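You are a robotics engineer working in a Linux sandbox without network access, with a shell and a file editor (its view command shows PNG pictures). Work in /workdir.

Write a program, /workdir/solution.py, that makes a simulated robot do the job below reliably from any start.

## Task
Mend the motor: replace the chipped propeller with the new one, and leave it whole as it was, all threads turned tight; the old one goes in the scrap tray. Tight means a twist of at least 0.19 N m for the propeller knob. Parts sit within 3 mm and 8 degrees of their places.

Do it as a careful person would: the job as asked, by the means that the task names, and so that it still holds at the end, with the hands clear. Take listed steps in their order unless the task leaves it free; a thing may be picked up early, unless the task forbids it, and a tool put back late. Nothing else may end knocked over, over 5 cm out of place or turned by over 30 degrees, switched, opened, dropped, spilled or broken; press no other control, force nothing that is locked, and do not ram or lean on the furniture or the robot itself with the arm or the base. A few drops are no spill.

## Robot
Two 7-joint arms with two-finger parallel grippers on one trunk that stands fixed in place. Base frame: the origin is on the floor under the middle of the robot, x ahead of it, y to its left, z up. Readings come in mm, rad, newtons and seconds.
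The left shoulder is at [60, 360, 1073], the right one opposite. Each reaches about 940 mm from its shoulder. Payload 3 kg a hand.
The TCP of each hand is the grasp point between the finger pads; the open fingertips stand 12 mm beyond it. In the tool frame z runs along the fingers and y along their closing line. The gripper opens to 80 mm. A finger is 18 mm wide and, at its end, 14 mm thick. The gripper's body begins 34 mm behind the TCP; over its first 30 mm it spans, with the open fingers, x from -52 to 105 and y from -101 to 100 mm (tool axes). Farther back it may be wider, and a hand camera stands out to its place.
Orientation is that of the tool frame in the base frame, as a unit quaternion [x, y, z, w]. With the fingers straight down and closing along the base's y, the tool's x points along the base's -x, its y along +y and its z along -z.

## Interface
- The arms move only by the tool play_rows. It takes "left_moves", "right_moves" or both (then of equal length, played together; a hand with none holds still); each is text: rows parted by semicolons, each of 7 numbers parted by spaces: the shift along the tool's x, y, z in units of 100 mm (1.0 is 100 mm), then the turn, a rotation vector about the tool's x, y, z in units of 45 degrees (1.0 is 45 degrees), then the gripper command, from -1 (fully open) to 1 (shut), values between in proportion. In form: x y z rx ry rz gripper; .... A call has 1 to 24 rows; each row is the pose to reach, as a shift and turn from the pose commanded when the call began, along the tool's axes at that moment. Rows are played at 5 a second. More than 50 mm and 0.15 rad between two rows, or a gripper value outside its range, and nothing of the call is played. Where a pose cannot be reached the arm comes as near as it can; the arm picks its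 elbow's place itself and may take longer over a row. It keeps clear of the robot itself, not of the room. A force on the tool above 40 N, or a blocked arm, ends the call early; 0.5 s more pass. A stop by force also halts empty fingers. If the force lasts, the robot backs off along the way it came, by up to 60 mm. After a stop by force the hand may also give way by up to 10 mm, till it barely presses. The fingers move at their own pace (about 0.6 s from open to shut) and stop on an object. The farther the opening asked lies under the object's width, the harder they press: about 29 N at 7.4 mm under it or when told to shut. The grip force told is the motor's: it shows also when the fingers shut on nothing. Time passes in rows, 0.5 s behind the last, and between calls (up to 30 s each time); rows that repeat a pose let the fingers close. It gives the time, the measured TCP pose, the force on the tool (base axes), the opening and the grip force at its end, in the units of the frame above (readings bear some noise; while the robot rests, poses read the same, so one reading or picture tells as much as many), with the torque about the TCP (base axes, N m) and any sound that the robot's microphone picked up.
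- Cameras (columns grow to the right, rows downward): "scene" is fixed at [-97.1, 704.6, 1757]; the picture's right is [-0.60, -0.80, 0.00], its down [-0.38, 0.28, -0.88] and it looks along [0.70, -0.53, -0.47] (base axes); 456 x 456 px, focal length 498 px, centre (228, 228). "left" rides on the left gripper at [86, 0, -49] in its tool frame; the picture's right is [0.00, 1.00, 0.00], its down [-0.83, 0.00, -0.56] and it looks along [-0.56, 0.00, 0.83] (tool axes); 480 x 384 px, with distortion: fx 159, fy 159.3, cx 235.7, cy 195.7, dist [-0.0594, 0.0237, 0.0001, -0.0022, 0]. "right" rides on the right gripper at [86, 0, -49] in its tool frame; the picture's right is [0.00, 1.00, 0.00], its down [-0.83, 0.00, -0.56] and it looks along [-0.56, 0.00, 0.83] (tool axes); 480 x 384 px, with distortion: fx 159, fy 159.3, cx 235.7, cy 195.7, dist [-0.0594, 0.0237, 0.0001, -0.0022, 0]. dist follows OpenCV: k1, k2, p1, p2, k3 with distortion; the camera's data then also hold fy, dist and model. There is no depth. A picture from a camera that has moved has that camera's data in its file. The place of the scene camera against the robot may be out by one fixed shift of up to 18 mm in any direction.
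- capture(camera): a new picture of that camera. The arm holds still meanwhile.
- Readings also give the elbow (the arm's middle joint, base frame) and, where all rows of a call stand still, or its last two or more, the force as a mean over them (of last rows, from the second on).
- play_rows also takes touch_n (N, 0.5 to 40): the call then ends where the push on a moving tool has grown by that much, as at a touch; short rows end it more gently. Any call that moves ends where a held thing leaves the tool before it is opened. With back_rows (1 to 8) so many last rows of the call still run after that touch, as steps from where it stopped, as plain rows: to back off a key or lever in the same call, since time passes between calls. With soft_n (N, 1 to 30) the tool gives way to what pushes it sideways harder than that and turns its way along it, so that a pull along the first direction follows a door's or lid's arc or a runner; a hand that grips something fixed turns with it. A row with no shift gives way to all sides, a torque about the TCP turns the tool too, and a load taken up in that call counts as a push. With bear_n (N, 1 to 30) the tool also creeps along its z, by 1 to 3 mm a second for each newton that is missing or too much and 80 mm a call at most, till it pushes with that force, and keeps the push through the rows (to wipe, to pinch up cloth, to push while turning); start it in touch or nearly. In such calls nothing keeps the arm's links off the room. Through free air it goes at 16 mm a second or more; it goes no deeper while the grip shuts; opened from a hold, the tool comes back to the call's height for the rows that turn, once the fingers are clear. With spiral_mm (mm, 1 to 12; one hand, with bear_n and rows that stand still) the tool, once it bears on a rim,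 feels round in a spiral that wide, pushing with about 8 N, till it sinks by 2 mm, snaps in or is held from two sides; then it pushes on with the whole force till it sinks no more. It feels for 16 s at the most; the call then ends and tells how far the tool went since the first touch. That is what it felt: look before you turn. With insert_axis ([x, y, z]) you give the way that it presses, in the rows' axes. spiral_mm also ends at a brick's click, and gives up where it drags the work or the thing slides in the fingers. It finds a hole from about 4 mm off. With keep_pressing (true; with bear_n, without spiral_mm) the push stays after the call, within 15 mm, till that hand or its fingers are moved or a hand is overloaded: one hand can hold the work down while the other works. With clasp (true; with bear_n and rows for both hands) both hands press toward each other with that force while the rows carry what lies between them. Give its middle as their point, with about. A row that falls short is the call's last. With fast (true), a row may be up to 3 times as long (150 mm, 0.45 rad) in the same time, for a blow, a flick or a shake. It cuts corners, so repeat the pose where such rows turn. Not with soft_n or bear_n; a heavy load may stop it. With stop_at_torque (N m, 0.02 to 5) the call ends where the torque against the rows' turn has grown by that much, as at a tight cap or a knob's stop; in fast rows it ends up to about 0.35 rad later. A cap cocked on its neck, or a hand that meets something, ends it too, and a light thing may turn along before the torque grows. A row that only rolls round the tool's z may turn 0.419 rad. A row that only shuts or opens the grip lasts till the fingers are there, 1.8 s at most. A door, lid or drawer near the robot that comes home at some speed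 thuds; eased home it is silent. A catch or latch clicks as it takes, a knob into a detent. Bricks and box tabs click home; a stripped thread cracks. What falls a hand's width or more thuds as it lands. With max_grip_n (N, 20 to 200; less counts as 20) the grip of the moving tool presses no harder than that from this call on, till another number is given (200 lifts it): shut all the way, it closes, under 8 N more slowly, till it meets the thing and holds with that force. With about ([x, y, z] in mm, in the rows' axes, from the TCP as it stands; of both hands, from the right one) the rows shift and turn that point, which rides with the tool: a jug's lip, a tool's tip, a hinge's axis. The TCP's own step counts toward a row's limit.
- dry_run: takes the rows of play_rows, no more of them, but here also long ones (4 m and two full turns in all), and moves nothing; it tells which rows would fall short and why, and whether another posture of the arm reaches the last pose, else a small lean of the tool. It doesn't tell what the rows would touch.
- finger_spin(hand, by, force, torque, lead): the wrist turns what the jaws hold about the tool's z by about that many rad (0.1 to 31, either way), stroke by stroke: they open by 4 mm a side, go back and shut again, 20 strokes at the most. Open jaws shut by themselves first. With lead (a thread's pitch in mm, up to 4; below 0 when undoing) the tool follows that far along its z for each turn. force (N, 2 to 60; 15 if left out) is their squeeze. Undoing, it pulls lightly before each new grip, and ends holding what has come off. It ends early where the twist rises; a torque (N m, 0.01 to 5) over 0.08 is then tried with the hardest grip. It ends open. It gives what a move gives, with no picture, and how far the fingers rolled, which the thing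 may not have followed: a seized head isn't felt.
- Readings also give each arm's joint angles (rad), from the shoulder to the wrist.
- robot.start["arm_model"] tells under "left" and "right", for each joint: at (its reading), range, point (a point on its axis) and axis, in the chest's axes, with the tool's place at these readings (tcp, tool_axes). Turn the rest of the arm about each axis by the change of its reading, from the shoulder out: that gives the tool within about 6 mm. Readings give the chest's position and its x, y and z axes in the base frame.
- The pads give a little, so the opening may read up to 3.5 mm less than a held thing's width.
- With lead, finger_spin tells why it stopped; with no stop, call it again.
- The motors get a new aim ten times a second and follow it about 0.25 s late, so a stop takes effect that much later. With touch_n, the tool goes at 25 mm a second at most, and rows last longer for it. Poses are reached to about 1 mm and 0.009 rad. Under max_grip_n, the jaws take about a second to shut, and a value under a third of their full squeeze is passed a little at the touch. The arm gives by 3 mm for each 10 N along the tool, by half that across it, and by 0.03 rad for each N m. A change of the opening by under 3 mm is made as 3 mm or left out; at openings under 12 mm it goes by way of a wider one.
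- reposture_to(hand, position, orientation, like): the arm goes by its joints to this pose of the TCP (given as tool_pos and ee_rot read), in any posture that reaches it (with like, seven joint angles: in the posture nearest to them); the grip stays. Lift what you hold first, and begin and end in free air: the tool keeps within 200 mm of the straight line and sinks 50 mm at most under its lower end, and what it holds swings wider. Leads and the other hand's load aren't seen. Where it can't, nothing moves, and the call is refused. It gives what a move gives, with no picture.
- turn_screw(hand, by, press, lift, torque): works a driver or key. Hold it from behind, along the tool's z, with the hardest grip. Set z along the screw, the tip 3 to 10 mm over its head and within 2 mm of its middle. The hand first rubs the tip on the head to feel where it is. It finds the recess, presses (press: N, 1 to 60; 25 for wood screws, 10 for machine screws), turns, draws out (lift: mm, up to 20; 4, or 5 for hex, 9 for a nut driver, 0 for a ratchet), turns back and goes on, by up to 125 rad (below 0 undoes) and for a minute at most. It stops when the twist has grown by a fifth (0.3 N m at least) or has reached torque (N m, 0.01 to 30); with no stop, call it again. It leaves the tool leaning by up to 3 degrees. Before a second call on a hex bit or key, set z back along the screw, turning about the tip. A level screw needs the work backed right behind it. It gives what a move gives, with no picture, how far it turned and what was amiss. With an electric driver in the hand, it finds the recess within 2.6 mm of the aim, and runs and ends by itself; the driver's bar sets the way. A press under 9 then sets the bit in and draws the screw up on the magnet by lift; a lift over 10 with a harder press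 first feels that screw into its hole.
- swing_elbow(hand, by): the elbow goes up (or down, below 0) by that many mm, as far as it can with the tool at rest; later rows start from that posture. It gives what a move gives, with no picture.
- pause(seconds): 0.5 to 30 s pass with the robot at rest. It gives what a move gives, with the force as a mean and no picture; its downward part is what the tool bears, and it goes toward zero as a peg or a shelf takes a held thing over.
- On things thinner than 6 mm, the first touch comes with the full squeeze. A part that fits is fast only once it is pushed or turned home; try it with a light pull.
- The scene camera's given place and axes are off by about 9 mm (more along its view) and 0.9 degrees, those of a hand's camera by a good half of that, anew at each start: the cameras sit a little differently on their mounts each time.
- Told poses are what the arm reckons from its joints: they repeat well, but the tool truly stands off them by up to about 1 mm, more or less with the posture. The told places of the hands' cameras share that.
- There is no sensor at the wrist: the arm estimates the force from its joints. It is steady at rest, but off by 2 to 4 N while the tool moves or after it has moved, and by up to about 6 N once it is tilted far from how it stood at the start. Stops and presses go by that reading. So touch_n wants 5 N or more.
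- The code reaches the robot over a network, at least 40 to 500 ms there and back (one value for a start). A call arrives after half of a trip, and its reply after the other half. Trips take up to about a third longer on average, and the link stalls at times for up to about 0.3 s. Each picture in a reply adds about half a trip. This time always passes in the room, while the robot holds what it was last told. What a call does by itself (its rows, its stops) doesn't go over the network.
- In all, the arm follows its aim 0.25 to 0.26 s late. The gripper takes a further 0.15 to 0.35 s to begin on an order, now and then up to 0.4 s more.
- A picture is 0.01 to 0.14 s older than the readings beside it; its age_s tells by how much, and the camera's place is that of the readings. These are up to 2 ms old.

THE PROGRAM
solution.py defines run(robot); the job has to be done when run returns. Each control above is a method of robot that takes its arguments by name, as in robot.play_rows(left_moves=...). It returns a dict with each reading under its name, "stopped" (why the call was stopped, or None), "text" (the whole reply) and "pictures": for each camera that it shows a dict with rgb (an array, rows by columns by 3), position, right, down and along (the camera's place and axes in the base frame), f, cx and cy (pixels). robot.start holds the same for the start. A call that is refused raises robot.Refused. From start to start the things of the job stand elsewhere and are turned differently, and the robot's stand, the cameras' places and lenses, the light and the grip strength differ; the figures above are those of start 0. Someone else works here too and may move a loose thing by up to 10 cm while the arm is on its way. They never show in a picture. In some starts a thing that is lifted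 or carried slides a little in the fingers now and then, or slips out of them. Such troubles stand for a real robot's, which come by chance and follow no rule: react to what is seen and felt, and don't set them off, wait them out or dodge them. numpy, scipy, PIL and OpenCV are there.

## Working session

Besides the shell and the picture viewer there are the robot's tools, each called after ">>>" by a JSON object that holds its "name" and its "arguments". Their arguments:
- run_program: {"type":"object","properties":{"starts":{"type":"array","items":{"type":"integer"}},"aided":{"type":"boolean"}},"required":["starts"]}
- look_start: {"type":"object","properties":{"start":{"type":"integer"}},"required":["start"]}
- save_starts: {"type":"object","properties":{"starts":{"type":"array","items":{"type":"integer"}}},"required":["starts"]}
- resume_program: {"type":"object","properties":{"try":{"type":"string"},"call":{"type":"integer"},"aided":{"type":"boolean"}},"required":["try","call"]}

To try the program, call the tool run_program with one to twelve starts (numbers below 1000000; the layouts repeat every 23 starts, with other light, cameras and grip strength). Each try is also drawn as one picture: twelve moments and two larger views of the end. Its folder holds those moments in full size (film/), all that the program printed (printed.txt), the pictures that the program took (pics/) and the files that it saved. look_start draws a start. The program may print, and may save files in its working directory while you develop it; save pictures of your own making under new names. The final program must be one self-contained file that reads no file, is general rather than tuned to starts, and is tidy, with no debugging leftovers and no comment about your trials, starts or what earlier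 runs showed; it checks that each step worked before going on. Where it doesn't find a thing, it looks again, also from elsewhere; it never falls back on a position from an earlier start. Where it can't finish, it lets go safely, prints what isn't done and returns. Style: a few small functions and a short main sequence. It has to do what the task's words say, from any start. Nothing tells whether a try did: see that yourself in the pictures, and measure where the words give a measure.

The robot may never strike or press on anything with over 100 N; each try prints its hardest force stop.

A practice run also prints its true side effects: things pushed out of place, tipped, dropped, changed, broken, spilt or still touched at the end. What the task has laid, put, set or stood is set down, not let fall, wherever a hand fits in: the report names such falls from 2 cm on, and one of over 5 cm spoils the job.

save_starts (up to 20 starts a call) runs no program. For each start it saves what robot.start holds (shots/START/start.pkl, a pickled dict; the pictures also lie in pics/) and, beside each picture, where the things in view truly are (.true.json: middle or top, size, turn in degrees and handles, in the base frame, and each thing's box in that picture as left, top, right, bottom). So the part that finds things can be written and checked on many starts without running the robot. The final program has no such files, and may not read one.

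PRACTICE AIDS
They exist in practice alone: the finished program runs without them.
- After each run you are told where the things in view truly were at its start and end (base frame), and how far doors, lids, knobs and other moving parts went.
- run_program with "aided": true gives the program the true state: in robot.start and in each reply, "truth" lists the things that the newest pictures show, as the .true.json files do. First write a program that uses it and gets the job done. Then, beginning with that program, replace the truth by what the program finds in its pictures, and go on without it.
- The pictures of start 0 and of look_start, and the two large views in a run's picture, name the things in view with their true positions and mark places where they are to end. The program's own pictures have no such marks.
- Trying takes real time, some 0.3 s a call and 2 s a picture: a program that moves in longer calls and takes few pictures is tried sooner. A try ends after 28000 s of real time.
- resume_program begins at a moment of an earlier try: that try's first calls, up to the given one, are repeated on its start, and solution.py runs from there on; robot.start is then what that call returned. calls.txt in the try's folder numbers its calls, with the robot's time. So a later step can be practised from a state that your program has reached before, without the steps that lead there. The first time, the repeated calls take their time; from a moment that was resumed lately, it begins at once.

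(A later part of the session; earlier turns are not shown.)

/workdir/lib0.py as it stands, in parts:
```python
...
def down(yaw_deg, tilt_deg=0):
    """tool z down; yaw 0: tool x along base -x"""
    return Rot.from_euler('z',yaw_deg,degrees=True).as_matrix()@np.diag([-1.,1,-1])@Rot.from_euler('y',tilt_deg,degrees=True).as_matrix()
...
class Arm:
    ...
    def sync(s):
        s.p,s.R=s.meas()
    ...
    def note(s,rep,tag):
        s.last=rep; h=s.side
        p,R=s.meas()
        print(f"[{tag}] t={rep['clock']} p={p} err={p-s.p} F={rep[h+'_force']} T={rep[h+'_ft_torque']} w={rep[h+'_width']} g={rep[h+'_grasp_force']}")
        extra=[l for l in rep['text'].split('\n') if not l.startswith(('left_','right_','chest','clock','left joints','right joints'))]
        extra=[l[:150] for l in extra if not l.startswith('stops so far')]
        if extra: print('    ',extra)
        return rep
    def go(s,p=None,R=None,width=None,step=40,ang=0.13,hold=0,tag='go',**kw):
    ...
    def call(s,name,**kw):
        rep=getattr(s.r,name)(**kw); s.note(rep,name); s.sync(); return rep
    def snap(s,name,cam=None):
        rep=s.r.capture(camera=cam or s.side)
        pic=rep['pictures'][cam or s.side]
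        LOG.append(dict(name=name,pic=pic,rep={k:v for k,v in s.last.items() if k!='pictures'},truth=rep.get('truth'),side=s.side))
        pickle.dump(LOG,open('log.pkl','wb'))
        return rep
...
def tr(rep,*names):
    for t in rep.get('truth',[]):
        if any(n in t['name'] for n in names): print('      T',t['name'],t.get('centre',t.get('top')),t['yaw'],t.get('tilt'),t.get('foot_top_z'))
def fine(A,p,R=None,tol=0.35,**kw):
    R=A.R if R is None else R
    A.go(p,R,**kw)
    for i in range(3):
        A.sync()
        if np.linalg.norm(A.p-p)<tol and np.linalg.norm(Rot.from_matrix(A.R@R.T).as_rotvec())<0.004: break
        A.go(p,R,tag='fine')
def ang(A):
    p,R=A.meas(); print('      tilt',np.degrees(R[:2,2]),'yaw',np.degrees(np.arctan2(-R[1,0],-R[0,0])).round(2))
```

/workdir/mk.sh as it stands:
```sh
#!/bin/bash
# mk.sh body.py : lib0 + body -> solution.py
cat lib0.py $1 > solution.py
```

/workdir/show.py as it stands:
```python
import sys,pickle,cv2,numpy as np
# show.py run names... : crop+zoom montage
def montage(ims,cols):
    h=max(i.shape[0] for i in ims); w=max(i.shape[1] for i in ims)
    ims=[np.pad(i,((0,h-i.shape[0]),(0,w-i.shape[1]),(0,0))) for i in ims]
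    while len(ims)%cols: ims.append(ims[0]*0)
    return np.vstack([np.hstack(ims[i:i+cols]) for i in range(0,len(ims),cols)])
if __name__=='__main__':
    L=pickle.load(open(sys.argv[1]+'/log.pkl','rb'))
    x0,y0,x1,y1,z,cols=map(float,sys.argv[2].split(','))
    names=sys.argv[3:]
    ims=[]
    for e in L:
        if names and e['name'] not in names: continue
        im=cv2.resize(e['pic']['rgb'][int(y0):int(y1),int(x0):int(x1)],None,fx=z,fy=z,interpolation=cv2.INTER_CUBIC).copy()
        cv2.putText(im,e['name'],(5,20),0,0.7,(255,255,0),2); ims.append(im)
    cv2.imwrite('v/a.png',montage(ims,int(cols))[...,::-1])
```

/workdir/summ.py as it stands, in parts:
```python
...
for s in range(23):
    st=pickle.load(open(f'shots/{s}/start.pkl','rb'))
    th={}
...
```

>>> {"name": "resume_program", "arguments": {"try": "006_start8", "call": 69, "aided": true}}

```text
start 8: the program ran to its end; ended at 393 s after 43 calls; force stops 0; side effects: prop new is still touched; picture: runs/008_start8/film.png
truly, at the start (base frame, mm): new propeller middle [536.0, 385.0, 760.0], turned 134.0 degrees; anode washer middle [676.0, 90.0, 1008.0], turned -84.0 degrees; propeller knob middle [677.0, 87.0, 1022.0], turned -84.0 degrees; chipped propeller middle [676.0, 90.0, 983.0], turned -84.0 degrees; scrap tray top [629.0, -203.0, 744.0], turned -95.0 degrees
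truly, at the end (base frame, mm): new propeller middle [676.0, 90.0, 1007.0], turned 96.0 degrees; anode washer middle [559.0, 110.0, 745.0], turned -85.0 degrees; propeller knob middle [560.0, 200.0, 748.0], turned 90.0 degrees; chipped propeller middle [546.0, 14.0, 760.0], turned -84.0 degrees; scrap tray top [629.0, -203.0, 744.0], turned -95.0 degrees; propeller leaflet middle [900.0, 293.0, 873.0], turned -79.0 degrees; scrap tray middle [629.0, -203.0, 754.0], turned -95.0 degrees
0.2] err=[ 0.8 -0.3  8.2] F=[-1.0, 1.2, 11.4] T=[-0.07, 0.17, 0.01] w=54.1 g=33.6
      T new propeller [677.0, 90.0, 985.0] 96.0 0 [965.0, 1006.0]
[go] t=373.6 p=[677.   89.9 998.3] err=[ 0.7 -0.3  8.3] F=[-0.9, 1.7, 11.3] T=[-0.16, 0.23, -0.04] w=54.1 g=34.2
      T new propeller [677.0, 90.0, 983.0] 96.0 0 [963.0, 1004.0]
[go] t=375.2 p=[677.   89.9 998.3] err=[ 0.7 -0.3  4.3] F=[0.7, 0.7, 5.0] T=[-0.18, 0.14, -0.01] w=54.1 g=34.1
      T new propeller [677.0, 90.0, 983.0] 96.0 0 [963.0, 1004.0]
[go] t=376.8 p=[677.   89.9 998.3] err=[ 0.7 -0.3  0.3] F=[3.3, -0.7, -0.9] T=[-0.22, 0.07, -0.02] w=54.1 g=34.4
      T new propeller [677.0, 90.0, 983.0] 96.0 0 [963.0, 1004.0]
[go] t=378.3 p=[677.   89.9 998.3] err=[ 0.7 -0.3 -1.7] F=[4.2, -1.3, -4.3] T=[-0.19, 0.07, -0.02] w=54.1 g=34.4
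      T new propeller [677.0, 90.0, 983.0] 96.0 0 [963.0, 1004.0]
[go] t=379.7 p=[677.   89.9 998.3] err=[ 0.7 -0.3 -3.7] F=[5.2, -1.7, -7.4] T=[-0.2, 0.11, -0.03] w=54.1 g=33.9
      T new propeller [677.0, 90.0, 983.0] 96.0 0 [963.0, 1004.0]
[go] t=381.1 p=[676.6  90.2 998.7] err=[ 0.3  0.  -5.3] F=[4.6, -1.9, -10.5] T=[-0.11, 0.11, -0.01] w=54.1 g=34.0
      T new propeller [676.0, 90.0, 984.0] 96.0 0 [963.0, 1005.0]
[go] t=382.5 p=[676.5  90.4 999.2] err=[ 0.2  0.2 -6.8] F=[3.8, -0.7, -12.8] T=[-0.19, 0.01, -0.02] w=54.1 g=34.1
      T new propeller [676.0, 90.0, 984.0] 96.0 0 [963.0, 1005.0]
[go] t=384.0 p=[ 676.5   90.1 1000.3] err=[ 0.2 -0.1 -7.7] F=[3.9, -1.0, -14.8] T=[-0.23, -0.06, -0.08] w=54.1 g=34.0
      T new propeller [676.0, 90.0, 985.0] 96.0 0 [964.0, 1006.0]
[go] t=385.4 p=[ 676.3   90.4 1002.1] err=[ 0.   0.2 -7.9] F=[4.2, -0.4, -16.5] T=[-0.26, -0.06, -0.09] w=54.1 g=33.9
      T new propeller [676.0, 90.0, 987.0] 96.0 0 [966.0, 1008.0]
[go] t=386.9 p=[ 676.5   90.4 1004.3] err=[ 0.2  0.2 -7.7] F=[3.9, -0.5, -16.6] T=[-0.19, -0.06, -0.04] w=54.1 g=34.3
      T new propeller [676.0, 90.0, 989.0] 96.0 1 [968.0, 1010.0]
[go] t=388.3 p=[ 676.4   90.2 1005.8] err=[ 0.1  0.  -8.2] F=[4.0, -0.4, -17.2] T=[-0.2, -0.09, -0.08] w=54.1 g=34.2
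      T new propeller [676.0, 90.0, 991.0] 96.0 1 [970.0, 1011.0]
[go] t=389.9 p=[ 676.4   90.1 1010. ] err=[ 0.1 -0.1 -8. ] F=[3.2, 0.1, -16.5] T=[-0.28, -0.08, 0.0] w=54.1 g=34.9
      T new propeller [676.0, 90.0, 995.0] 96.0 1 [974.0, 1016.0]
[go] t=392.4 p=[ 676.4   90.3 1022.4] err=[ 0.1  0.1 -7.6] F=[3.0, -0.6, -17.1] T=[-0.22, -0.13, 0.01] w=54.1 g=33.2
      T new propeller [676.0, 90.0, 1007.0] 96.0 1 [986.0, 1028.0]
```

```bash
cd /workdir; cat runs/008_start8/printed.txt | tr '\n' '~' | sed 's/~      T new propeller/ /g' | tr '~' '\n' | sed 's/ w=.* g=[0-9.]*//' | cut -c1-200 | head -32
```

```text
[go] t=324.2 p=[ 399.  -480.2 1199.6] err=[-1.  -0.2 -0.4] F=[0.0, 0.2, 1.2] T=[-0.01, 0.22, -0.04]
[go] t=327.6 p=[ 535.2  385.2 1080. ] err=[-0.8  0.2  0. ] F=[0.8, 1.4, -2.7] T=[-0.03, 0.08, -0.05]
[go] t=329.9 p=[535.3 385.4 810.2] err=[-0.7  0.4  0.2] F=[0.7, 2.5, -0.5] T=[-0.16, 0.16, -0.01]
[fine] t=331.8 p=[536.  384.7 809.3] err=[ 0.  -0.3 -0.7] F=[1.2, 3.3, -1.0] T=[-0.22, 0.15, -0.01]
[fine] t=332.8 p=[536.  384.6 810.3] err=[ 0.  -0.4  0.3] F=[1.7, 2.9, -1.6] T=[-0.14, 0.24, 0.0]
[fine] t=333.8 p=[535.9 384.3 810.3] err=[-0.1 -0.7  0.3] F=[1.6, 3.5, -2.1] T=[-0.35, 0.21, -0.08]
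[go] t=335.5 p=[536.4 384.8 775.3] err=[ 0.4 -0.2  0.3] F=[0.3, 2.2, -2.3] T=[-0.2, 0.05, 0.02]
[go] t=337.4 p=[536.3 384.8 775.1] err=[ 0.3 -0.2  0.1] F=[0.4, 2.2, -2.4] T=[-0.19, 0.04, 0.02]  [536.0, 385.0, 760.0] 134.0 0 [740.0, 780.0]
      tilt [0.26 0.02] yaw -45.69
[go] t=340.4 p=[ 536.   383.4 1079.5] err=[ 0.  -1.6 -0.5] F=[1.6, 2.4, -4.1] T=[-0.24, 0.17, -0.11]
[go] t=343.1 p=[ 677.1   89.  1079. ] err=[ 0.8 -1.2 -1. ] F=[-0.6, 3.2, -2.5] T=[-0.24, -0.02, -0.02]
[go] t=344.1 p=[ 676.9   89.5 1059.6] err=[ 0.6 -0.7 -0.4] F=[-1.0, 2.5, -2.4] T=[-0.24, -0.15, 0.02]
[fine] t=345.1 p=[ 676.4   90.  1059.6] err=[ 0.1 -0.2 -0.4] F=[-1.1, 1.0, -3.0] T=[-0.11, -0.15, -0.02]
[fine] t=346.2 p=[ 676.4   90.1 1059.8] err=[ 0.1 -0.1 -0.2] F=[-0.7, 0.1, -3.4] T=[0.0, -0.04, -0.02]
[fine] t=347.3 p=[ 676.7   90.1 1059.8] err=[ 0.4 -0.1 -0.2] F=[-0.2, 1.3, -3.3] T=[-0.1, 0.01, -0.02]  [676.0, 90.0, 1045.0] 96.0 0 [1024.0, 1065.0]
      tilt [-0.02  0.32] yaw -83.84
[go] t=350.0 p=[ 676.5   90.4 1049.7] err=[ 0.2  0.2 -0.3] F=[0.5, 0.8, -1.8] T=[0.04, 0.07, -0.11]  [676.0, 90.0, 1035.0] 96.0 0 [1014.0, 1055.0]
[go] t=352.4 p=[ 677.    89.9 1046. ] err=[ 0.7 -0.3  6. ] F=[-0.7, 1.9, 6.5] T=[-0.12, 0.0, -0.11]  [677.0, 90.0, 1031.0] 96.0 0 [1011.0, 1051.0]
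[go] t=354.2 p=[ 676.8   89.8 1041.4] err=[ 0.5 -0.4  7.4] F=[-0.7, 0.9, 10.0] T=[-0.07, -0.05, -0.11]  [677.0, 90.0, 1026.0] 96.0 0 [1006.0, 1047.0]
[go] t=356.0 p=[ 677.3   89.7 1038.6] err=[ 1.  -0.5 10.6] F=[-2.0, 1.7, 15.6] T=[-0.06, 0.07, 0.03]  [677.0, 90.0, 1024.0] 96.0 0 [1003.0, 1044.0]
[go] t=358.1 p=[ 677.    89.7 1027.6] err=[ 0.7 -0.5  7.6] F=[-2.5, 1.6, 10.4] T=[-0.22, -0.05, -0.14]  [677.0, 90.0, 1013.0] 96.0 0 [992.0, 1033.0]
[go] t=360.1 p=[ 677.1   89.8 1020.4] err=[ 0.8 -0.4  8.4] F=[-1.8, 2.4, 11.4] T=[-0.19, 0.09, -0.09]  [677.0, 90.0, 1005.0] 96.0 0 [985.0, 1026.0]
[go] t=361.7 p=[ 677.1   89.8 1016.2] err=[ 0.8 -0.4  8.2] F=[-0.8, 0.8, 10.4] T=[-0.03, 0.11, -0.03]  [677.0, 90.0, 1001.0] 96.0 0 [981.0, 1021.0]
[go] t=363.4 p=[ 677.    89.8 1012. ] err=[ 0.7 -0.4  8. ] F=[-0.3, 0.7, 10.5] T=[-0.07, 0.08, 0.02]  [677.0, 90.0, 997.0] 96.0 0 [977.0, 1017.0]
[go] t=364.9 p=[ 677.2   89.8 1009.9] err=[ 0.9 -0.4  7.9] F=[-0.3, 1.0, 10.9] T=[-0.13, 0.02, -0.05]  [677.0, 90.0, 995.0] 96.0 0 [975.0, 1015.0]
[go] t=366.3 p=[ 677.2   89.9 1007.5] err=[ 0.9 -0.3  7.5] F=[-0.8, 1.1, 11.5] T=[-0.05, 0.1, -0.06]  [677.0, 90.0, 992.0] 96.0 0 [972.0, 1013.0]
[go] t=367.8 p=[ 677.1   89.8 1005.7] err=[ 0.8 -0.4  7.7] F=[-0.5, 1.4, 11.7] T=[-0.09, 0.13, -0.01]  [677.0, 90.0, 991.0] 96.0 0 [970.0, 1011.0]
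[go] t=369.2 p=[ 677.2   89.7 1004. ] err=[ 0.9 -0.5  8. ] F=[-1.2, 1.3, 11.6] T=[-0.05, 0.14, 0.05]  [677.0, 90.0, 989.0] 96.0 0 [969.0, 1009.0]
[go] t=370.6 p=[ 677.    89.9 1002.1] err=[ 0.7 -0.3  8.1] F=[-1.3, 1.4, 11.6] T=[-0.01, 0.16, 0.06]  [677.0, 90.0, 987.0] 96.0 0 [967.0, 1007.0]
[go] t=372.2 p=[ 677.1   89.9 1000.2] err=[ 0.8 -0.3  8.2] F=[-1.0, 1.2, 11.4] T=[-0.07, 0.17, 0.01]  [677.0, 90.0, 985.0] 96.0 0 [965.0, 1006.0]
[go] t=373.6 p=[677.   89.9 998.3] err=[ 0.7 -0.3  8.3] F=[-0.9, 1.7, 11.3] T=[-0.16, 0.23, -0.04]  [677.0, 90.0, 983.0] 96.0 0 [963.0, 1004.0]
[go] t=375.2 p=[677.   89.9 998.3] err=[ 0.7 -0.3  4.3] F=[0.7, 0.7, 5.0] T=[-0.18, 0.14, -0.01]  [677.0, 90.0, 983.0] 96.0 0 [963.0, 1004.0]
```

```bash
cd /workdir
grep -n "376.8" runs/008_start8/calls.txt
cat >> lib0.py <<'E'
def roll(A,c,by,step=0.3,dz=0,hold=0,**kw):
    """roll about tool z through tool-frame point c"""
    n=int(np.ceil(abs(by)/step)); fr=[i/n for i in range(1,n+1)]+[1]*hold
    rows='; '.join(f'0 0 {dz*f/100:.5f} 0 0 {by*f/(np.pi/4):.5f} {A.grip}' for f in fr)
    rep=A.r.play_rows(**{A.side+'_moves':rows},about=[c[0],c[1],0],**kw); A.note(rep,'roll'); A.sync(); ang(A); return rep
E
cat > e7.py <<'E'
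def run(robot):
    A=Arm(robot,'left')
    m=np.array([676.3,90.2])
    A.go(width=80); A.go([*m,1080])
    w=[559,110]
    A.go([*w,1080],down(-90),width=50);fine(A,[*w,790]);A.go([*w,753.5],step=10);A.go(width=0);A.go([*w,1080]);A.go([m[0],m[1]+1.5,1080]);fine(A,[m[0],m[1]+1.5,1045]); tr(A.snap('f'),'washer')
    A.go([*A.p[:2],1010],step=2,touch_n=6); tr(A.last,'washer')
    if A.p[2]>1025:
        A.go(hold=5,bear_n=8,spiral_mm=4); tr(A.last,'washer')
        A.go([*A.p[:2],1005],step=2,touch_n=6); tr(A.last,'washer')
    A.go(width=55); A.go([*m,1050]); tr(A.snap('g'),'washer')
    k=[560,200]
    fine(A,[*m,1080]);A.go([*k,1080],down(0));fine(A,[*k,790]);tr(A.snap('k'),'knob');A.go([*k,753.5],step=10);A.go(width=0);A.go([*k,1080]);
    R=down(60); c=np.array([0,-3,0]); q=np.array([*m,0])-R@c
    A.go(q+[0,0,1080],R);fine(A,q+[0,0,1045]); tr(A.snap('h'),'knob')
    A.go([*A.p[:2],1020],step=2,touch_n=6); tr(A.last,'knob')
    A.go(hold=5,bear_n=8,spiral_mm=4); tr(A.snap('i'),'knob')
    roll(A,c,4.19,step=0.2,bear_n=6); tr(A.last,'knob')
    A.go(A.p+[0,0,9],step=2,hold=2); tr(A.last,'knob')
    A.go(A.p-[0,0,5],step=2,hold=2); tr(A.last,'knob')
    for i in range(3):
        r=A.call('finger_spin',hand='left',by=8*np.pi,force=30,lead=1.0,torque=0.3)
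        tr(r,'knob','new'); ang(A)
        if r['stopped']: break
    tr(A.snap('j'),'knob','washer','new')
E
./mk.sh e7.py
```

```text
102:102 376.8 s play_rows
```

>>> {"name": "resume_program", "arguments": {"try": "008_start8", "call": 102, "aided": true}}

```text
start 8: the program ran to its end; ended at 633 s after 51 calls; force stops 5, the hardest at 147 N; side effects: none; picture: runs/009_start8/film.png
truly, at the start (base frame, mm): new propeller middle [536.0, 385.0, 760.0], turned 134.0 degrees; anode washer middle [676.0, 90.0, 1008.0], turned -84.0 degrees; propeller knob middle [677.0, 87.0, 1022.0], turned -84.0 degrees; chipped propeller middle [676.0, 90.0, 983.0], turned -84.0 degrees; scrap tray top [629.0, -203.0, 744.0], turned -95.0 degrees
truly, at the end (base frame, mm): new propeller middle [677.0, 90.0, 983.0], turned 97.0 degrees; anode washer middle [559.0, 110.0, 745.0], turned -85.0 degrees; propeller knob middle [674.0, 91.0, 1022.0], turned 150.0 degrees; chipped propeller middle [546.0, 14.0, 760.0], turned -84.0 degrees; scrap tray top [629.0, -203.0, 744.0], turned -95.0 degrees; propeller leaflet middle [900.0, 293.0, 873.0], turned -79.0 degrees; scrap tray middle [629.0, -203.0, 754.0], turned -95.0 degrees
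0.0 0 [1031.0, 1048.0]
[go] t=449.8 p=[ 674.    91.2 1034.2] err=[ 0.3 -0.5 14.2] F=[1.5, 2.2, 0.2] T=[-0.2, 0.22, -0.03] w=35.4 g=33.8
     ["stopped in row 7 (left hand): the force on the tool changed by as much as was asked; the commanded pose now lies on the row's line, as far along as th"]
      T propeller knob [674.0, 91.0, 1028.0] 150.0 0 [1020.0, 1036.0]
[go] t=467.2 p=[ 674.    91.2 1033.8] err=[ 0.   0.  -0.4] F=[0.1, 2.5, 2.3] T=[-0.28, -0.02, -0.01] w=35.4 g=33.8
     ['the left tool went since the first touch: [0.0, 0.0, -0.3]']
      T propeller knob [674.0, 91.0, 1028.0] 150.0 0 [1020.0, 1036.0]
[roll] t=472.8 p=[ 677.2   87.6 1032.9] err=[ 3.2 -3.6 -0.9] F=[1.0, 5.0, 5.6] T=[-0.31, -0.16, -0.14] w=35.4 g=34.1
      tilt [0.23 0.11] yaw -179.89
      T propeller knob [676.0, 87.0, 1027.0] -90.0 0 [1019.0, 1035.0]
[go] t=475.0 p=[ 677.2   87.6 1033. ] err=[ 0.   0.  -8.9] F=[4.3, 2.0, -10.1] T=[-0.3, -0.15, -0.1] w=35.4 g=33.8
      T propeller knob [676.0, 87.0, 1027.0] -90.0 0 [1019.0, 1035.0]
[go] t=476.9 p=[ 677.2   87.6 1033. ] err=[ 0.   0.  -3.9] F=[2.8, 3.4, -0.9] T=[-0.24, -0.02, -0.13] w=35.4 g=33.7
      T propeller knob [676.0, 87.0, 1027.0] -90.0 0 [1019.0, 1035.0]
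[finger_spin] t=543.7 p=[ 679.3   91.8 1029.6] err=[ 2.1  4.2 -7.3] F=[-1.9, 2.9, -2.0] T=[-0.13, -0.15, 0.01] w=53.6 g=0.0
     ['fingers rolled: 16.755', 'strokes: 6']
      T new propeller [677.0, 90.0, 983.0] 97.0 0 [963.0, 1004.0]
      T propeller knob [679.0, 92.0, 1025.0] 32.0 0 [1017.0, 1033.0]
      tilt [0.23 0.4 ] yaw 119.23
[finger_spin] t=608.5 p=[ 675.    88.9 1026. ] err=[-4.3 -2.9 -3.6] F=[0.9, 1.2, -2.0] T=[-0.14, 0.2, -0.09] w=54.9 g=0.0
     ['fingers rolled: 15.708', 'strokes: 6']
      T new propeller [677.0, 90.0, 983.0] 97.0 0 [963.0, 1004.0]
      T propeller knob [674.0, 88.0, 1022.0] -145.0 0 [1014.0, 1030.0]
      tilt [ 0.34 -0.33] yaw 119.07
[finger_spin] t=632.9 p=[ 678.5   92.2 1025.5] err=[ 3.5  3.3 -0.5] F=[-1.4, 0.3, -2.3] T=[-0.04, -0.12, -0.03] w=55.4 g=0.0
     ['fingers rolled: 0.716', 'strokes: 2', 'stopped: the twist at the wrist rose to the torque asked for']
      T new propeller [677.0, 90.0, 983.0] 97.0 0 [963.0, 1004.0]
      T propeller knob [674.0, 91.0, 1022.0] 150.0 0 [1014.0, 1030.0]
      tilt [ 0.14 -0.22] yaw -61.85
      T new propeller [677.0, 90.0, 983.0] 97.0 0 [963.0, 1004.0]
      T anode washer [559.0, 110.0, 745.0] -85.0 0 [740.0, 750.0]
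      T propeller knob [674.0, 91.0, 1022.0] 150.0 0 [1014.0, 1030.0]
```

```bash
cd /workdir; cat > pr.sh <<'E'
#!/bin/bash
cat runs/$1*/printed.txt | tr '\n' '~' | sed 's/~      T/ |/g' | tr '~' '\n' | sed 's/err=\[[^]]*\]//; s/(left hand): the force on the tool changed by as much as was asked[^]]*/touch/' | cut -c1-220
E
chmod +x pr.sh; ./pr.sh 009 | grep -v '^\[fine\][^|]*$' | head -40 | tail -33
```

```text
     ['stopped in row 2 (left hand): the force on the tool passed its limit at 52 N (the readings are from after the stop); the commanded pose is now the mea']
[go] t=388.9 p=[566.  106.6 937. ]  F=[0.0, 1.5, -1.7] T=[-0.02, 0.1, -0.12] w=49.9 g=0.0
     ['stopped in row 4 (left hand): the force on the tool passed its limit at 88 N (the readings are from after the stop); the commanded pose is now the mea']
[go] t=390.7 p=[567.1 106.7 937.8]  F=[-1.0, 2.0, -1.6] T=[-0.21, -0.03, -0.01] w=0.0 g=26.2
[go] t=392.5 p=[ 562.2  109.1 1081.1]  F=[0.8, 1.4, -1.4] T=[-0.08, 0.08, -0.1] w=0.0 g=26.8
[go] t=394.7 p=[ 678.6   90.7 1079.5]  F=[1.2, 0.9, -2.2] T=[0.02, 0.08, -0.15] w=0.0 g=26.0
[go] t=396.6 p=[ 678.7   90.5 1043.3]  F=[-0.4, 2.5, -1.7] T=[-0.18, 0.07, -0.07] w=0.0 g=26.8
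[fine] t=399.8 p=[ 675.8   91.5 1044.5]  F=[1.8, 1.5, -1.4] T=[-0.19, 0.21, -0.15] w=0.0 g=26.6 | anode washer [559.0, 110.0, 745.0] -85.0 0 [740.0, 750.0]
[go] t=402.0 p=[ 676.    91.6 1039.6]  F=[0.8, 2.4, 0.7] T=[-0.24, 0.16, -0.2] w=0.0 g=25.8
     ["stopped in row 4 touch] | anode washer [559.0, 110.0, 745.0] -85.0 0 [740.0, 750.0]
[go] t=415.5 p=[ 666.3   88.6 1037.3]  F=[3.4, -3.1, 7.5] T=[-0.18, 0.05, -0.14] w=0.0 g=26.6
     ['the left tool went since the first touch: [-9.5, -3.0, -2.4]'] | anode washer [559.0, 110.0, 745.0] -85.0 0 [740.0, 750.0]
[go] t=416.9 p=[ 666.3   88.7 1037.3]  F=[0.6, 2.2, -0.8] T=[-0.18, 0.04, -0.09] w=0.0 g=26.6
     ["stopped in row 3 touch] | anode washer [559.0, 110.0, 745.0] -85.0 0 [740.0, 750.0]
[go] t=418.6 p=[ 666.2   88.7 1037.2]  F=[0.2, 2.2, -1.5] T=[-0.18, 0.06, -0.07] w=54.9 g=0.2
[go] t=419.6 p=[ 676.5   90.2 1049.9]  F=[-1.5, 3.2, -2.1] T=[-0.35, -0.13, -0.22] w=54.9 g=0.0 | anode washer [559.0, 110.0, 745.0] -85.0 0 [740.0, 750.0]
[go] t=421.1 p=[ 676.6   90.4 1079.2]  F=[0.4, 2.4, -2.8] T=[-0.21, 0.01, -0.04] w=54.9 g=0.1
[go] t=427.7 p=[ 559.2  199.9 1079.7]  F=[0.8, 0.8, -0.5] T=[0.03, 0.17, -0.07] w=54.9 g=0.0
[go] t=430.1 p=[558.9 199.8 790.1]  F=[0.3, 3.1, -1.7] T=[-0.26, 0.08, -0.03] w=54.9 g=0.0
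[fine] t=433.3 p=[560.4 200.2 790.1]  F=[-0.2, 3.1, -2.8] T=[-0.26, -0.01, -0.08] w=54.9 g=0.0 | propeller knob [560.0, 200.0, 748.0] 90.0 0 [740.0, 756.0]
[go] t=435.5 p=[560.2 199.8 753.6]  F=[0.3, 1.7, -0.7] T=[-0.13, 0.04, -0.04] w=54.9 g=0.1
[go] t=437.5 p=[560.2 200.1 753.7]  F=[-0.1, 1.4, -0.7] T=[-0.11, 0.03, -0.07] w=35.4 g=33.8
[go] t=440.1 p=[ 559.3  199.9 1080.2]  F=[1.8, 0.3, -1.9] T=[0.0, 0.22, 0.03] w=35.4 g=33.7
[go] t=442.8 p=[ 673.2   90.6 1079.7]  F=[-1.1, 3.2, -1.6] T=[-0.29, -0.09, -0.11] w=35.4 g=33.8
[go] t=443.9 p=[ 672.9   90.7 1045.3]  F=[-1.2, 2.4, -1.1] T=[-0.15, -0.12, -0.02] w=35.4 g=34.1
[fine] t=447.0 p=[ 673.    91.1 1045.6]  F=[-1.3, 2.1, -1.1] T=[-0.18, -0.14, -0.02] w=35.4 g=34.0 | propeller knob [673.0, 92.0, 1040.0] 150.0 0 [1031.0, 1048.0]
[go] t=449.8 p=[ 674.    91.2 1034.2]  F=[1.5, 2.2, 0.2] T=[-0.2, 0.22, -0.03] w=35.4 g=33.8
     ["stopped in row 7 touch] | propeller knob [674.0, 91.0, 1028.0] 150.0 0 [1020.0, 1036.0]
[go] t=467.2 p=[ 674.    91.2 1033.8]  F=[0.1, 2.5, 2.3] T=[-0.28, -0.02, -0.01] w=35.4 g=33.8
     ['the left tool went since the first touch: [0.0, 0.0, -0.3]'] | propeller knob [674.0, 91.0, 1028.0] 150.0 0 [1020.0, 1036.0]
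[roll] t=472.8 p=[ 677.2   87.6 1032.9]  F=[1.0, 5.0, 5.6] T=[-0.31, -0.16, -0.14] w=35.4 g=34.1
      tilt [0.23 0.11] yaw -179.89 | propeller knob [676.0, 87.0, 1027.0] -90.0 0 [1019.0, 1035.0]
[go] t=475.0 p=[ 677.2   87.6 1033. ]  F=[4.3, 2.0, -10.1] T=[-0.3, -0.15, -0.1] w=35.4 g=33.8 | propeller knob [676.0, 87.0, 1027.0] -90.0 0 [1019.0, 1035.0]
```

```bash
cd /workdir
tail -2 runs/009_start8/calls.txt
cat > e8.py <<'E'
def run(robot):
    A=Arm(robot,'left')
    m=np.array([676.3,90.2]); c=np.array([0,-3,0]); R=down(-60); q=np.array([*m,0])-R@c
    fine(A,q+[0,0,1026],R); A.go(width=0,hold=2); tr(A.last,'knob')
    def step(deg):
        R=down(-60-deg); A.go(np.array([*m,1026])-R@c,R,hold=3,tag=str(deg)); ang(A); tr(A.last,'knob')
    for d in [-0.5,-1,-1.5,-2,-3,-4,-6,-10,-20,-30,-20,-15,-10,-6,-4,-2,0,1,2,3,4,5,6,7,8,10,12,15,20,25,30]: step(d)
E
./mk.sh e8.py
```

```text
152 632.9 s finger_spin
153 633.2 s capture
```

>>> {"name": "resume_program", "arguments": {"try": "009_start8", "call": 152, "aided": true}}

```text
start 8: the program ran to its end; ended at 691 s after 36 calls; force stops 5, the hardest at 147 N; side effects: prop knob is still touched; picture: runs/010_start8/film.png
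truly, at the start (base frame, mm): new propeller middle [536.0, 385.0, 760.0], turned 134.0 degrees; anode washer middle [676.0, 90.0, 1008.0], turned -84.0 degrees; propeller knob middle [677.0, 87.0, 1022.0], turned -84.0 degrees; chipped propeller middle [676.0, 90.0, 983.0], turned -84.0 degrees; scrap tray top [629.0, -203.0, 744.0], turned -95.0 degrees
truly, at the end (base frame, mm): new propeller middle [677.0, 90.0, 983.0], turned 97.0 degrees; anode washer middle [559.0, 110.0, 745.0], turned -85.0 degrees; propeller knob middle [674.0, 91.0, 1022.0], turned 150.0 degrees; chipped propeller middle [546.0, 14.0, 760.0], turned -84.0 degrees; scrap tray top [629.0, -203.0, 744.0], turned -95.0 degrees; propeller leaflet middle [900.0, 293.0, 873.0], turned -79.0 degrees; scrap tray middle [629.0, -203.0, 754.0], turned -95.0 degrees
 [674.0, 91.0, 1022.0] 150.0 0 [1014.0, 1030.0]
[4] t=674.0 p=[ 679.2   91.5 1025.6] err=[ 0.2  -0.02 -0.4 ] F=[-0.3, 0.2, -1.5] T=[-0.29, -0.01, 0.7] w=35.4 g=33.7
      tilt [0.16 0.04] yaw -62.67
      T propeller knob [674.0, 91.0, 1022.0] 150.0 0 [1014.0, 1030.0]
[5] t=675.6 p=[ 679.2   91.2 1025.6] err=[ 0.18 -0.27 -0.4 ] F=[-0.5, 0.5, -1.8] T=[-0.2, 0.08, 0.65] w=35.6 g=33.6
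      tilt [0.22 0.13] yaw -63.76
      T propeller knob [674.0, 91.0, 1022.0] 150.0 0 [1014.0, 1030.0]
[6] t=677.2 p=[ 679.4   91.  1025.6] err=[ 0.36 -0.42 -0.4 ] F=[-1.4, 0.7, -2.5] T=[-0.19, 0.0, 0.64] w=35.6 g=34.1
      tilt [ 0.25 -0.03] yaw -64.84
      T propeller knob [674.0, 91.0, 1022.0] 150.0 0 [1014.0, 1030.0]
[7] t=678.9 p=[ 679.4   90.9 1025.6] err=[ 0.34 -0.47 -0.4 ] F=[-1.3, 0.6, -2.9] T=[-0.27, -0.08, 0.63] w=35.6 g=33.5
      tilt [ 0.35 -0.09] yaw -65.6
      T propeller knob [674.0, 91.0, 1022.0] 150.0 0 [1014.0, 1030.0]
[8] t=680.6 p=[ 679.3   90.8 1025.6] err=[ 0.22 -0.52 -0.4 ] F=[1.4, -1.6, -2.9] T=[-0.26, -0.03, 0.7] w=35.9 g=33.7
      tilt [ 0.45 -0.15] yaw -66.33
      T propeller knob [674.0, 91.0, 1022.0] 150.0 0 [1014.0, 1030.0]
[10] t=682.2 p=[ 679.2   89.9 1025.8] err=[ 0.08 -1.33 -0.2 ] F=[1.3, -1.0, -3.6] T=[-0.36, 0.08, 0.52] w=35.9 g=34.2
      tilt [ 0.25 -0.04] yaw -68.91
      T propeller knob [674.0, 91.0, 1022.0] 150.0 0 [1014.0, 1030.0]
[12] t=683.9 p=[ 679.1   89.3 1025.7] err=[-0.05 -1.83 -0.3 ] F=[2.3, -2.2, -2.5] T=[-0.35, 0.13, 0.49] w=36.1 g=33.9
      tilt [ 0.19 -0.13] yaw -71.04
      T propeller knob [674.0, 91.0, 1022.0] 150.0 0 [1014.0, 1030.0]
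[15] t=685.5 p=[ 679.4   88.3 1025.7] err=[ 0.2  -2.68 -0.3 ] F=[1.1, -3.2, -2.6] T=[-0.33, 0.15, 0.59] w=36.4 g=34.3
      tilt [ 0.21 -0.3 ] yaw -73.99
      T propeller knob [674.0, 91.0, 1022.0] 150.0 0 [1014.0, 1030.0]
[20] t=687.1 p=[ 679.    86.6 1025.6] err=[-0.25 -4.12 -0.4 ] F=[-0.5, -5.2, -1.7] T=[-0.3, -0.06, 0.67] w=36.7 g=33.9
      tilt [ 0.35 -0.29] yaw -78.81
      T propeller knob [674.0, 91.0, 1022.0] 150.0 0 [1014.0, 1030.0]
[25] t=688.8 p=[ 678.1   84.4 1025.9] err=[-1.19 -6.06 -0.1 ] F=[0.7, -8.3, -1.7] T=[-0.29, 0.07, 0.25] w=36.1 g=33.7
      tilt [ 0.1 -0.4] yaw -84.73
      T propeller knob [674.0, 91.0, 1022.0] 150.0 0 [1014.0, 1030.0]
[30] t=690.5 p=[ 677.    82.8 1025.5] err=[-2.3 -7.4 -0.5] F=[-1.8, -10.1, -3.5] T=[-0.34, 0.14, -0.03] w=35.1 g=33.9
      tilt [ 0.16 -0.32] yaw -90.16
      T propeller knob [674.0, 91.0, 1022.0] 150.0 0 [1014.0, 1030.0]
```

```bash
cd /workdir; cat runs/010*/printed.txt | tr '\n' '~' | sed 's/~      tilt \[[^]]*\]//g; s/~      T propeller knob/ |/g' | tr '~' '\n' | sed 's/ t=.*F=/ F=/' | head -36
```

```text
[go] F=[-0.7, 1.3, -1.9] T=[-0.1, -0.05, -0.1] w=55.4 g=0.0
[fine] F=[-0.1, 0.9, -2.8] T=[-0.07, 0.04, -0.04] w=55.4 g=0.0
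[fine] F=[-0.3, 1.2, -0.5] T=[-0.12, 0.05, -0.06] w=55.4 g=0.0
[fine] F=[0.3, 1.4, -1.8] T=[-0.21, 0.05, -0.07] w=55.4 g=0.1
[go] F=[0.6, 2.3, -1.9] T=[-0.3, 0.06, -0.11] w=35.4 g=33.8 | [674.0, 91.0, 1022.0] 150.0 0 [1014.0, 1030.0]
[-0.5] F=[0.2, 2.2, -2.1] T=[-0.28, 0.06, -0.26] w=35.4 g=34.2 yaw -59.84 | [674.0, 91.0, 1022.0] 150.0 0 [1014.0, 1030.0]
[-1] F=[-0.1, 2.0, -2.2] T=[-0.26, 0.02, -0.38] w=35.4 g=34.0 yaw -59.33 | [674.0, 91.0, 1022.0] 151.0 0 [1014.0, 1030.0]
[-1.5] F=[-0.2, 1.9, -2.3] T=[-0.22, 0.0, -0.39] w=35.4 g=34.4 yaw -58.98 | [674.0, 91.0, 1022.0] 151.0 0 [1014.0, 1030.0]
[-2] F=[0.0, 1.9, -2.2] T=[-0.21, 0.02, -0.39] w=35.4 g=34.1 yaw -58.57 | [674.0, 91.0, 1022.0] 152.0 0 [1014.0, 1030.0]
[-3] F=[-0.9, 1.3, -2.7] T=[-0.14, -0.04, -0.45] w=35.4 g=34.1 yaw -57.49 | [674.0, 91.0, 1022.0] 153.0 0 [1014.0, 1030.0]
[-4] F=[-0.8, 1.3, -2.3] T=[-0.12, 0.03, -0.41] w=35.4 g=34.1 yaw -56.56 | [674.0, 91.0, 1022.0] 154.0 0 [1014.0, 1030.0]
[-6] F=[-1.8, 1.2, -2.7] T=[-0.03, -0.02, -0.33] w=35.4 g=34.3 yaw -54.41 | [674.0, 91.0, 1022.0] 156.0 0 [1014.0, 1030.0]
[-10] F=[-1.9, 1.5, -2.6] T=[-0.07, -0.07, -0.29] w=35.4 g=34.3 yaw -50.57 | [674.0, 91.0, 1022.0] 160.0 0 [1014.0, 1030.0]
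[-20] F=[-0.1, 2.0, -1.7] T=[-0.22, 0.16, -0.22] w=35.4 g=34.1 yaw -40.24 | [673.0, 90.0, 1022.0] 170.0 0 [1014.0, 1030.0]
[-30] F=[-0.9, 1.0, -2.5] T=[0.0, 0.01, -0.09] w=35.4 g=33.7 yaw -30.27 | [673.0, 90.0, 1022.0] 180.0 0 [1014.0, 1030.0]
[-20] F=[0.2, 0.7, -0.8] T=[-0.21, 0.06, 0.0] w=35.4 g=34.3 yaw -39.73 | [673.0, 90.0, 1022.0] 170.0 0 [1014.0, 1030.0]
[-15] F=[0.7, 1.3, -2.3] T=[-0.23, 0.02, 0.14] w=35.4 g=33.9 yaw -44.52 | [673.0, 91.0, 1022.0] 166.0 0 [1014.0, 1030.0]
[-10] F=[1.0, -0.1, -0.3] T=[-0.06, 0.1, 0.27] w=35.4 g=34.3 yaw -49.69 | [674.0, 91.0, 1022.0] 160.0 0 [1014.0, 1030.0]
[-6] F=[0.4, 0.4, -0.8] T=[-0.15, 0.08, 0.23] w=35.4 g=33.7 yaw -53.23 | [674.0, 91.0, 1022.0] 157.0 0 [1014.0, 1030.0]
[-4] F=[0.2, 1.0, -0.9] T=[-0.08, -0.01, 0.27] w=35.4 g=33.9 yaw -55.28 | [674.0, 91.0, 1022.0] 155.0 0 [1014.0, 1030.0]
[-2] F=[1.0, 2.8, -1.7] T=[-0.32, 0.05, 0.15] w=35.4 g=33.8 yaw -57.64 | [674.0, 91.0, 1022.0] 153.0 0 [1014.0, 1030.0]
[0] F=[1.2, 1.7, -1.7] T=[-0.3, 0.14, 0.24] w=35.4 g=34.3 yaw -59.59 | [674.0, 91.0, 1022.0] 151.0 0 [1014.0, 1030.0]
[1] F=[1.0, 1.5, -1.7] T=[-0.27, 0.1, 0.35] w=35.4 g=34.0 yaw -60.67 | [674.0, 91.0, 1022.0] 150.0 0 [1014.0, 1030.0]
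[2] F=[0.5, 0.8, -1.6] T=[-0.23, 0.07, 0.62] w=35.4 g=33.6 yaw -61.02 | [674.0, 91.0, 1022.0] 150.0 0 [1014.0, 1030.0]
[3] F=[-0.4, 0.8, -1.2] T=[-0.3, 0.0, 0.72] w=35.4 g=34.1 yaw -61.75 | [674.0, 91.0, 1022.0] 150.0 0 [1014.0, 1030.0]
[4] F=[-0.3, 0.2, -1.5] T=[-0.29, -0.01, 0.7] w=35.4 g=33.7 yaw -62.67 | [674.0, 91.0, 1022.0] 150.0 0 [1014.0, 1030.0]
[5] F=[-0.5, 0.5, -1.8] T=[-0.2, 0.08, 0.65] w=35.6 g=33.6 yaw -63.76 | [674.0, 91.0, 1022.0] 150.0 0 [1014.0, 1030.0]
[6] F=[-1.4, 0.7, -2.5] T=[-0.19, 0.0, 0.64] w=35.6 g=34.1 yaw -64.84 | [674.0, 91.0, 1022.0] 150.0 0 [1014.0, 1030.0]
[7] F=[-1.3, 0.6, -2.9] T=[-0.27, -0.08, 0.63] w=35.6 g=33.5 yaw -65.6 | [674.0, 91.0, 1022.0] 150.0 0 [1014.0, 1030.0]
[8] F=[1.4, -1.6, -2.9] T=[-0.26, -0.03, 0.7] w=35.9 g=33.7 yaw -66.33 | [674.0, 91.0, 1022.0] 150.0 0 [1014.0, 1030.0]
[10] F=[1.3, -1.0, -3.6] T=[-0.36, 0.08, 0.52] w=35.9 g=34.2 yaw -68.91 | [674.0, 91.0, 1022.0] 150.0 0 [1014.0, 1030.0]
[12] F=[2.3, -2.2, -2.5] T=[-0.35, 0.13, 0.49] w=36.1 g=33.9 yaw -71.04 | [674.0, 91.0, 1022.0] 150.0 0 [1014.0, 1030.0]
[15] F=[1.1, -3.2, -2.6] T=[-0.33, 0.15, 0.59] w=36.4 g=34.3 yaw -73.99 | [674.0, 91.0, 1022.0] 150.0 0 [1014.0, 1030.0]
[20] F=[-0.5, -5.2, -1.7] T=[-0.3, -0.06, 0.67] w=36.7 g=33.9 yaw -78.81 | [674.0, 91.0, 1022.0] 150.0 0 [1014.0, 1030.0]
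[25] F=[0.7, -8.3, -1.7] T=[-0.29, 0.07, 0.25] w=36.1 g=33.7 yaw -84.73 | [674.0, 91.0, 1022.0] 150.0 0 [1014.0, 1030.0]
[30] F=[-1.8, -10.1, -3.5] T=[-0.34, 0.14, -0.03] w=35.1 g=33.9 yaw -90.16 | [674.0, 91.0, 1022.0] 150.0 0 [1014.0, 1030.0]
```

```bash
cd /workdir
cat > vis0.py <<'E'
import numpy as np, cv2, pickle, json
from scipy.spatial.transform import Rotation
from scipy.optimize import least_squares
from show import montage
np.set_printoptions(precision=2,suppress=True,linewidth=200)
class View:
    def __init__(s,pic,mount=np.zeros(6)):
        s.pic=pic; s.rgb=pic['rgb']
        told=np.column_stack([pic['right'],pic['down'],pic['along']])
        s.axes=told@Rotation.from_rotvec(mount[3:]).as_matrix(); s.eye=np.asarray(pic['position'])+told@mount[:3]
        s.K=np.array([[pic['f'],0,pic['cx']],[0,pic.get('fy',pic['f']),pic['cy']],[0,0,1.]]); s.dist=np.asarray(pic.get('dist',np.zeros(5)),float)
    def project(s,P):
        q=(np.asarray(P)-s.eye)@s.axes; z=np.maximum(q[...,2],1e-3); x,y=q[...,0]/z,q[...,1]/z
        k1,k2,p1,p2,k3=s.dist; r=x*x+y*y; g=1+r*(k1+r*(k2+r*k3))
        return np.stack([x*g+2*p1*x*y+p2*(r+2*x*x),y*g+p1*(r+2*y*y)+2*p2*x*y],-1)*np.diag(s.K)[:2]+s.K[:2,2]
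    def ray(s,px):
        x=cv2.undistortPoints(np.array(px,float).reshape(1,1,2),s.K,s.dist).ravel()
        d=s.axes@[*x,1]; return d/np.linalg.norm(d)
    def plan(s,c,half,res,yaw=0):
        t=np.arange(-half,half+res/2,res); X,Y=np.meshgrid(t,t,indexing='ij'); a=np.radians(yaw)
        P=np.stack([X*np.cos(a)-Y*np.sin(a),X*np.sin(a)+Y*np.cos(a),0*X],-1)+c
        return cv2.remap(s.rgb,np.clip(s.project(P),-9,9999).astype(np.float32),None,cv2.INTER_CUBIC)
def truth(s):
    th={}
    for c in ['scene','left','right']:
        for t in json.load(open(f'shots/{s}/pics/000_{c}.true.json'))['things']: th[t['name']]=t
    return th
E
cat > g1.py <<'E'
from vis0 import *
ims=[]
for s in [0,2,5,8,10,14,15,17,19,20,21,22]:
    st=pickle.load(open(f'shots/{s}/start.pkl','rb')); th=truth(s); c=th['chipped propeller']
    im=View(st['pictures']['left']).plan([*c['centre'][:2],740],600,2.5,c['yaw']+90)[::-1,::-1][60:400].copy()
    for k in range(-6,7):
        for j in range(-6,7): cv2.circle(im,(240+k*40,180+j*40),1,(0,255,255) if k or j else (255,0,255),-1)
    cv2.putText(im,str(s),(5,25),0,0.8,(255,255,0),2); ims.append(im)
cv2.imwrite('v/a.png',montage(ims,4)[...,::-1])
for s in range(23):
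    th=truth(s); c=th['chipped propeller']; a=np.radians(c['yaw']+90); R=np.array([[np.cos(a),np.sin(a)],[-np.sin(a),np.cos(a)]])
    print(s,'new',(R@(np.array(th['new propeller']['centre'][:2])-c['centre'][:2])).round(),'tray',(R@(np.array(th['scrap tray']['top'][:2])-c['centre'][:2])).round(),th['scrap tray']['yaw']-c['yaw'],end=' ; ')
E
python3 g1.py
```

```text
0 new [ 29. 159.] tray [ -25. -336.] 14.0 ; 1 new [-29. 327.] tray [ -50. -253.] 3.0 ; 2 new [-87. 180.] tray [ -12. -271.] 20.0 ; 3 new [-116.  231.] tray [ -20. -299.] -16.0 ; 4 new [-19. 215.] tray [-111. -247.] 7.0 ; 5 new [ 46. 200.] tray [ -30. -323.] -16.0 ; 6 new [-78. 161.] tray [ -63. -226.] -7.0 ; 7 new [-70. 175.] tray [ -57. -305.] -27.0 ; 8 new [-108.  308.] tray [ -77. -286.] -11.0 ; 9 new [-32. 184.] tray [ -23. -237.] -13.0 ; 10 new [ 45. 217.] tray [ -81. -246.] -25.0 ; 11 new [-23. 269.] tray [ -86. -220.] -2.0 ; 12 new [-47. 343.] tray [ -22. -303.] -12.0 ; 13 new [ 29. 326.] tray [-112. -217.] -12.0 ; 14 new [-139.   89.] tray [ -81. -277.] -7.0 ; 15 new [-43. 297.] tray [ -46. -292.] 29.0 ; 16 new [-36. 236.] tray [  -4. -245.] -31.0 ; 17 new [-120.  108.] tray [ -99. -301.] -18.0 ; 18 new [-56. 169.] tray [-109. -279.] -7.0 ; 19 new [  5. 205.] tray [  -6. -254.] -32.0 ; 20 new [ 17. 204.] tray [ -62. -246.] 18.0 ; 21 new [  3. 189.] tray [-122. -231.] 3.0 ; 22 new [-13. 212.] tray [ -42. -269.] 13.0 ; 
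```

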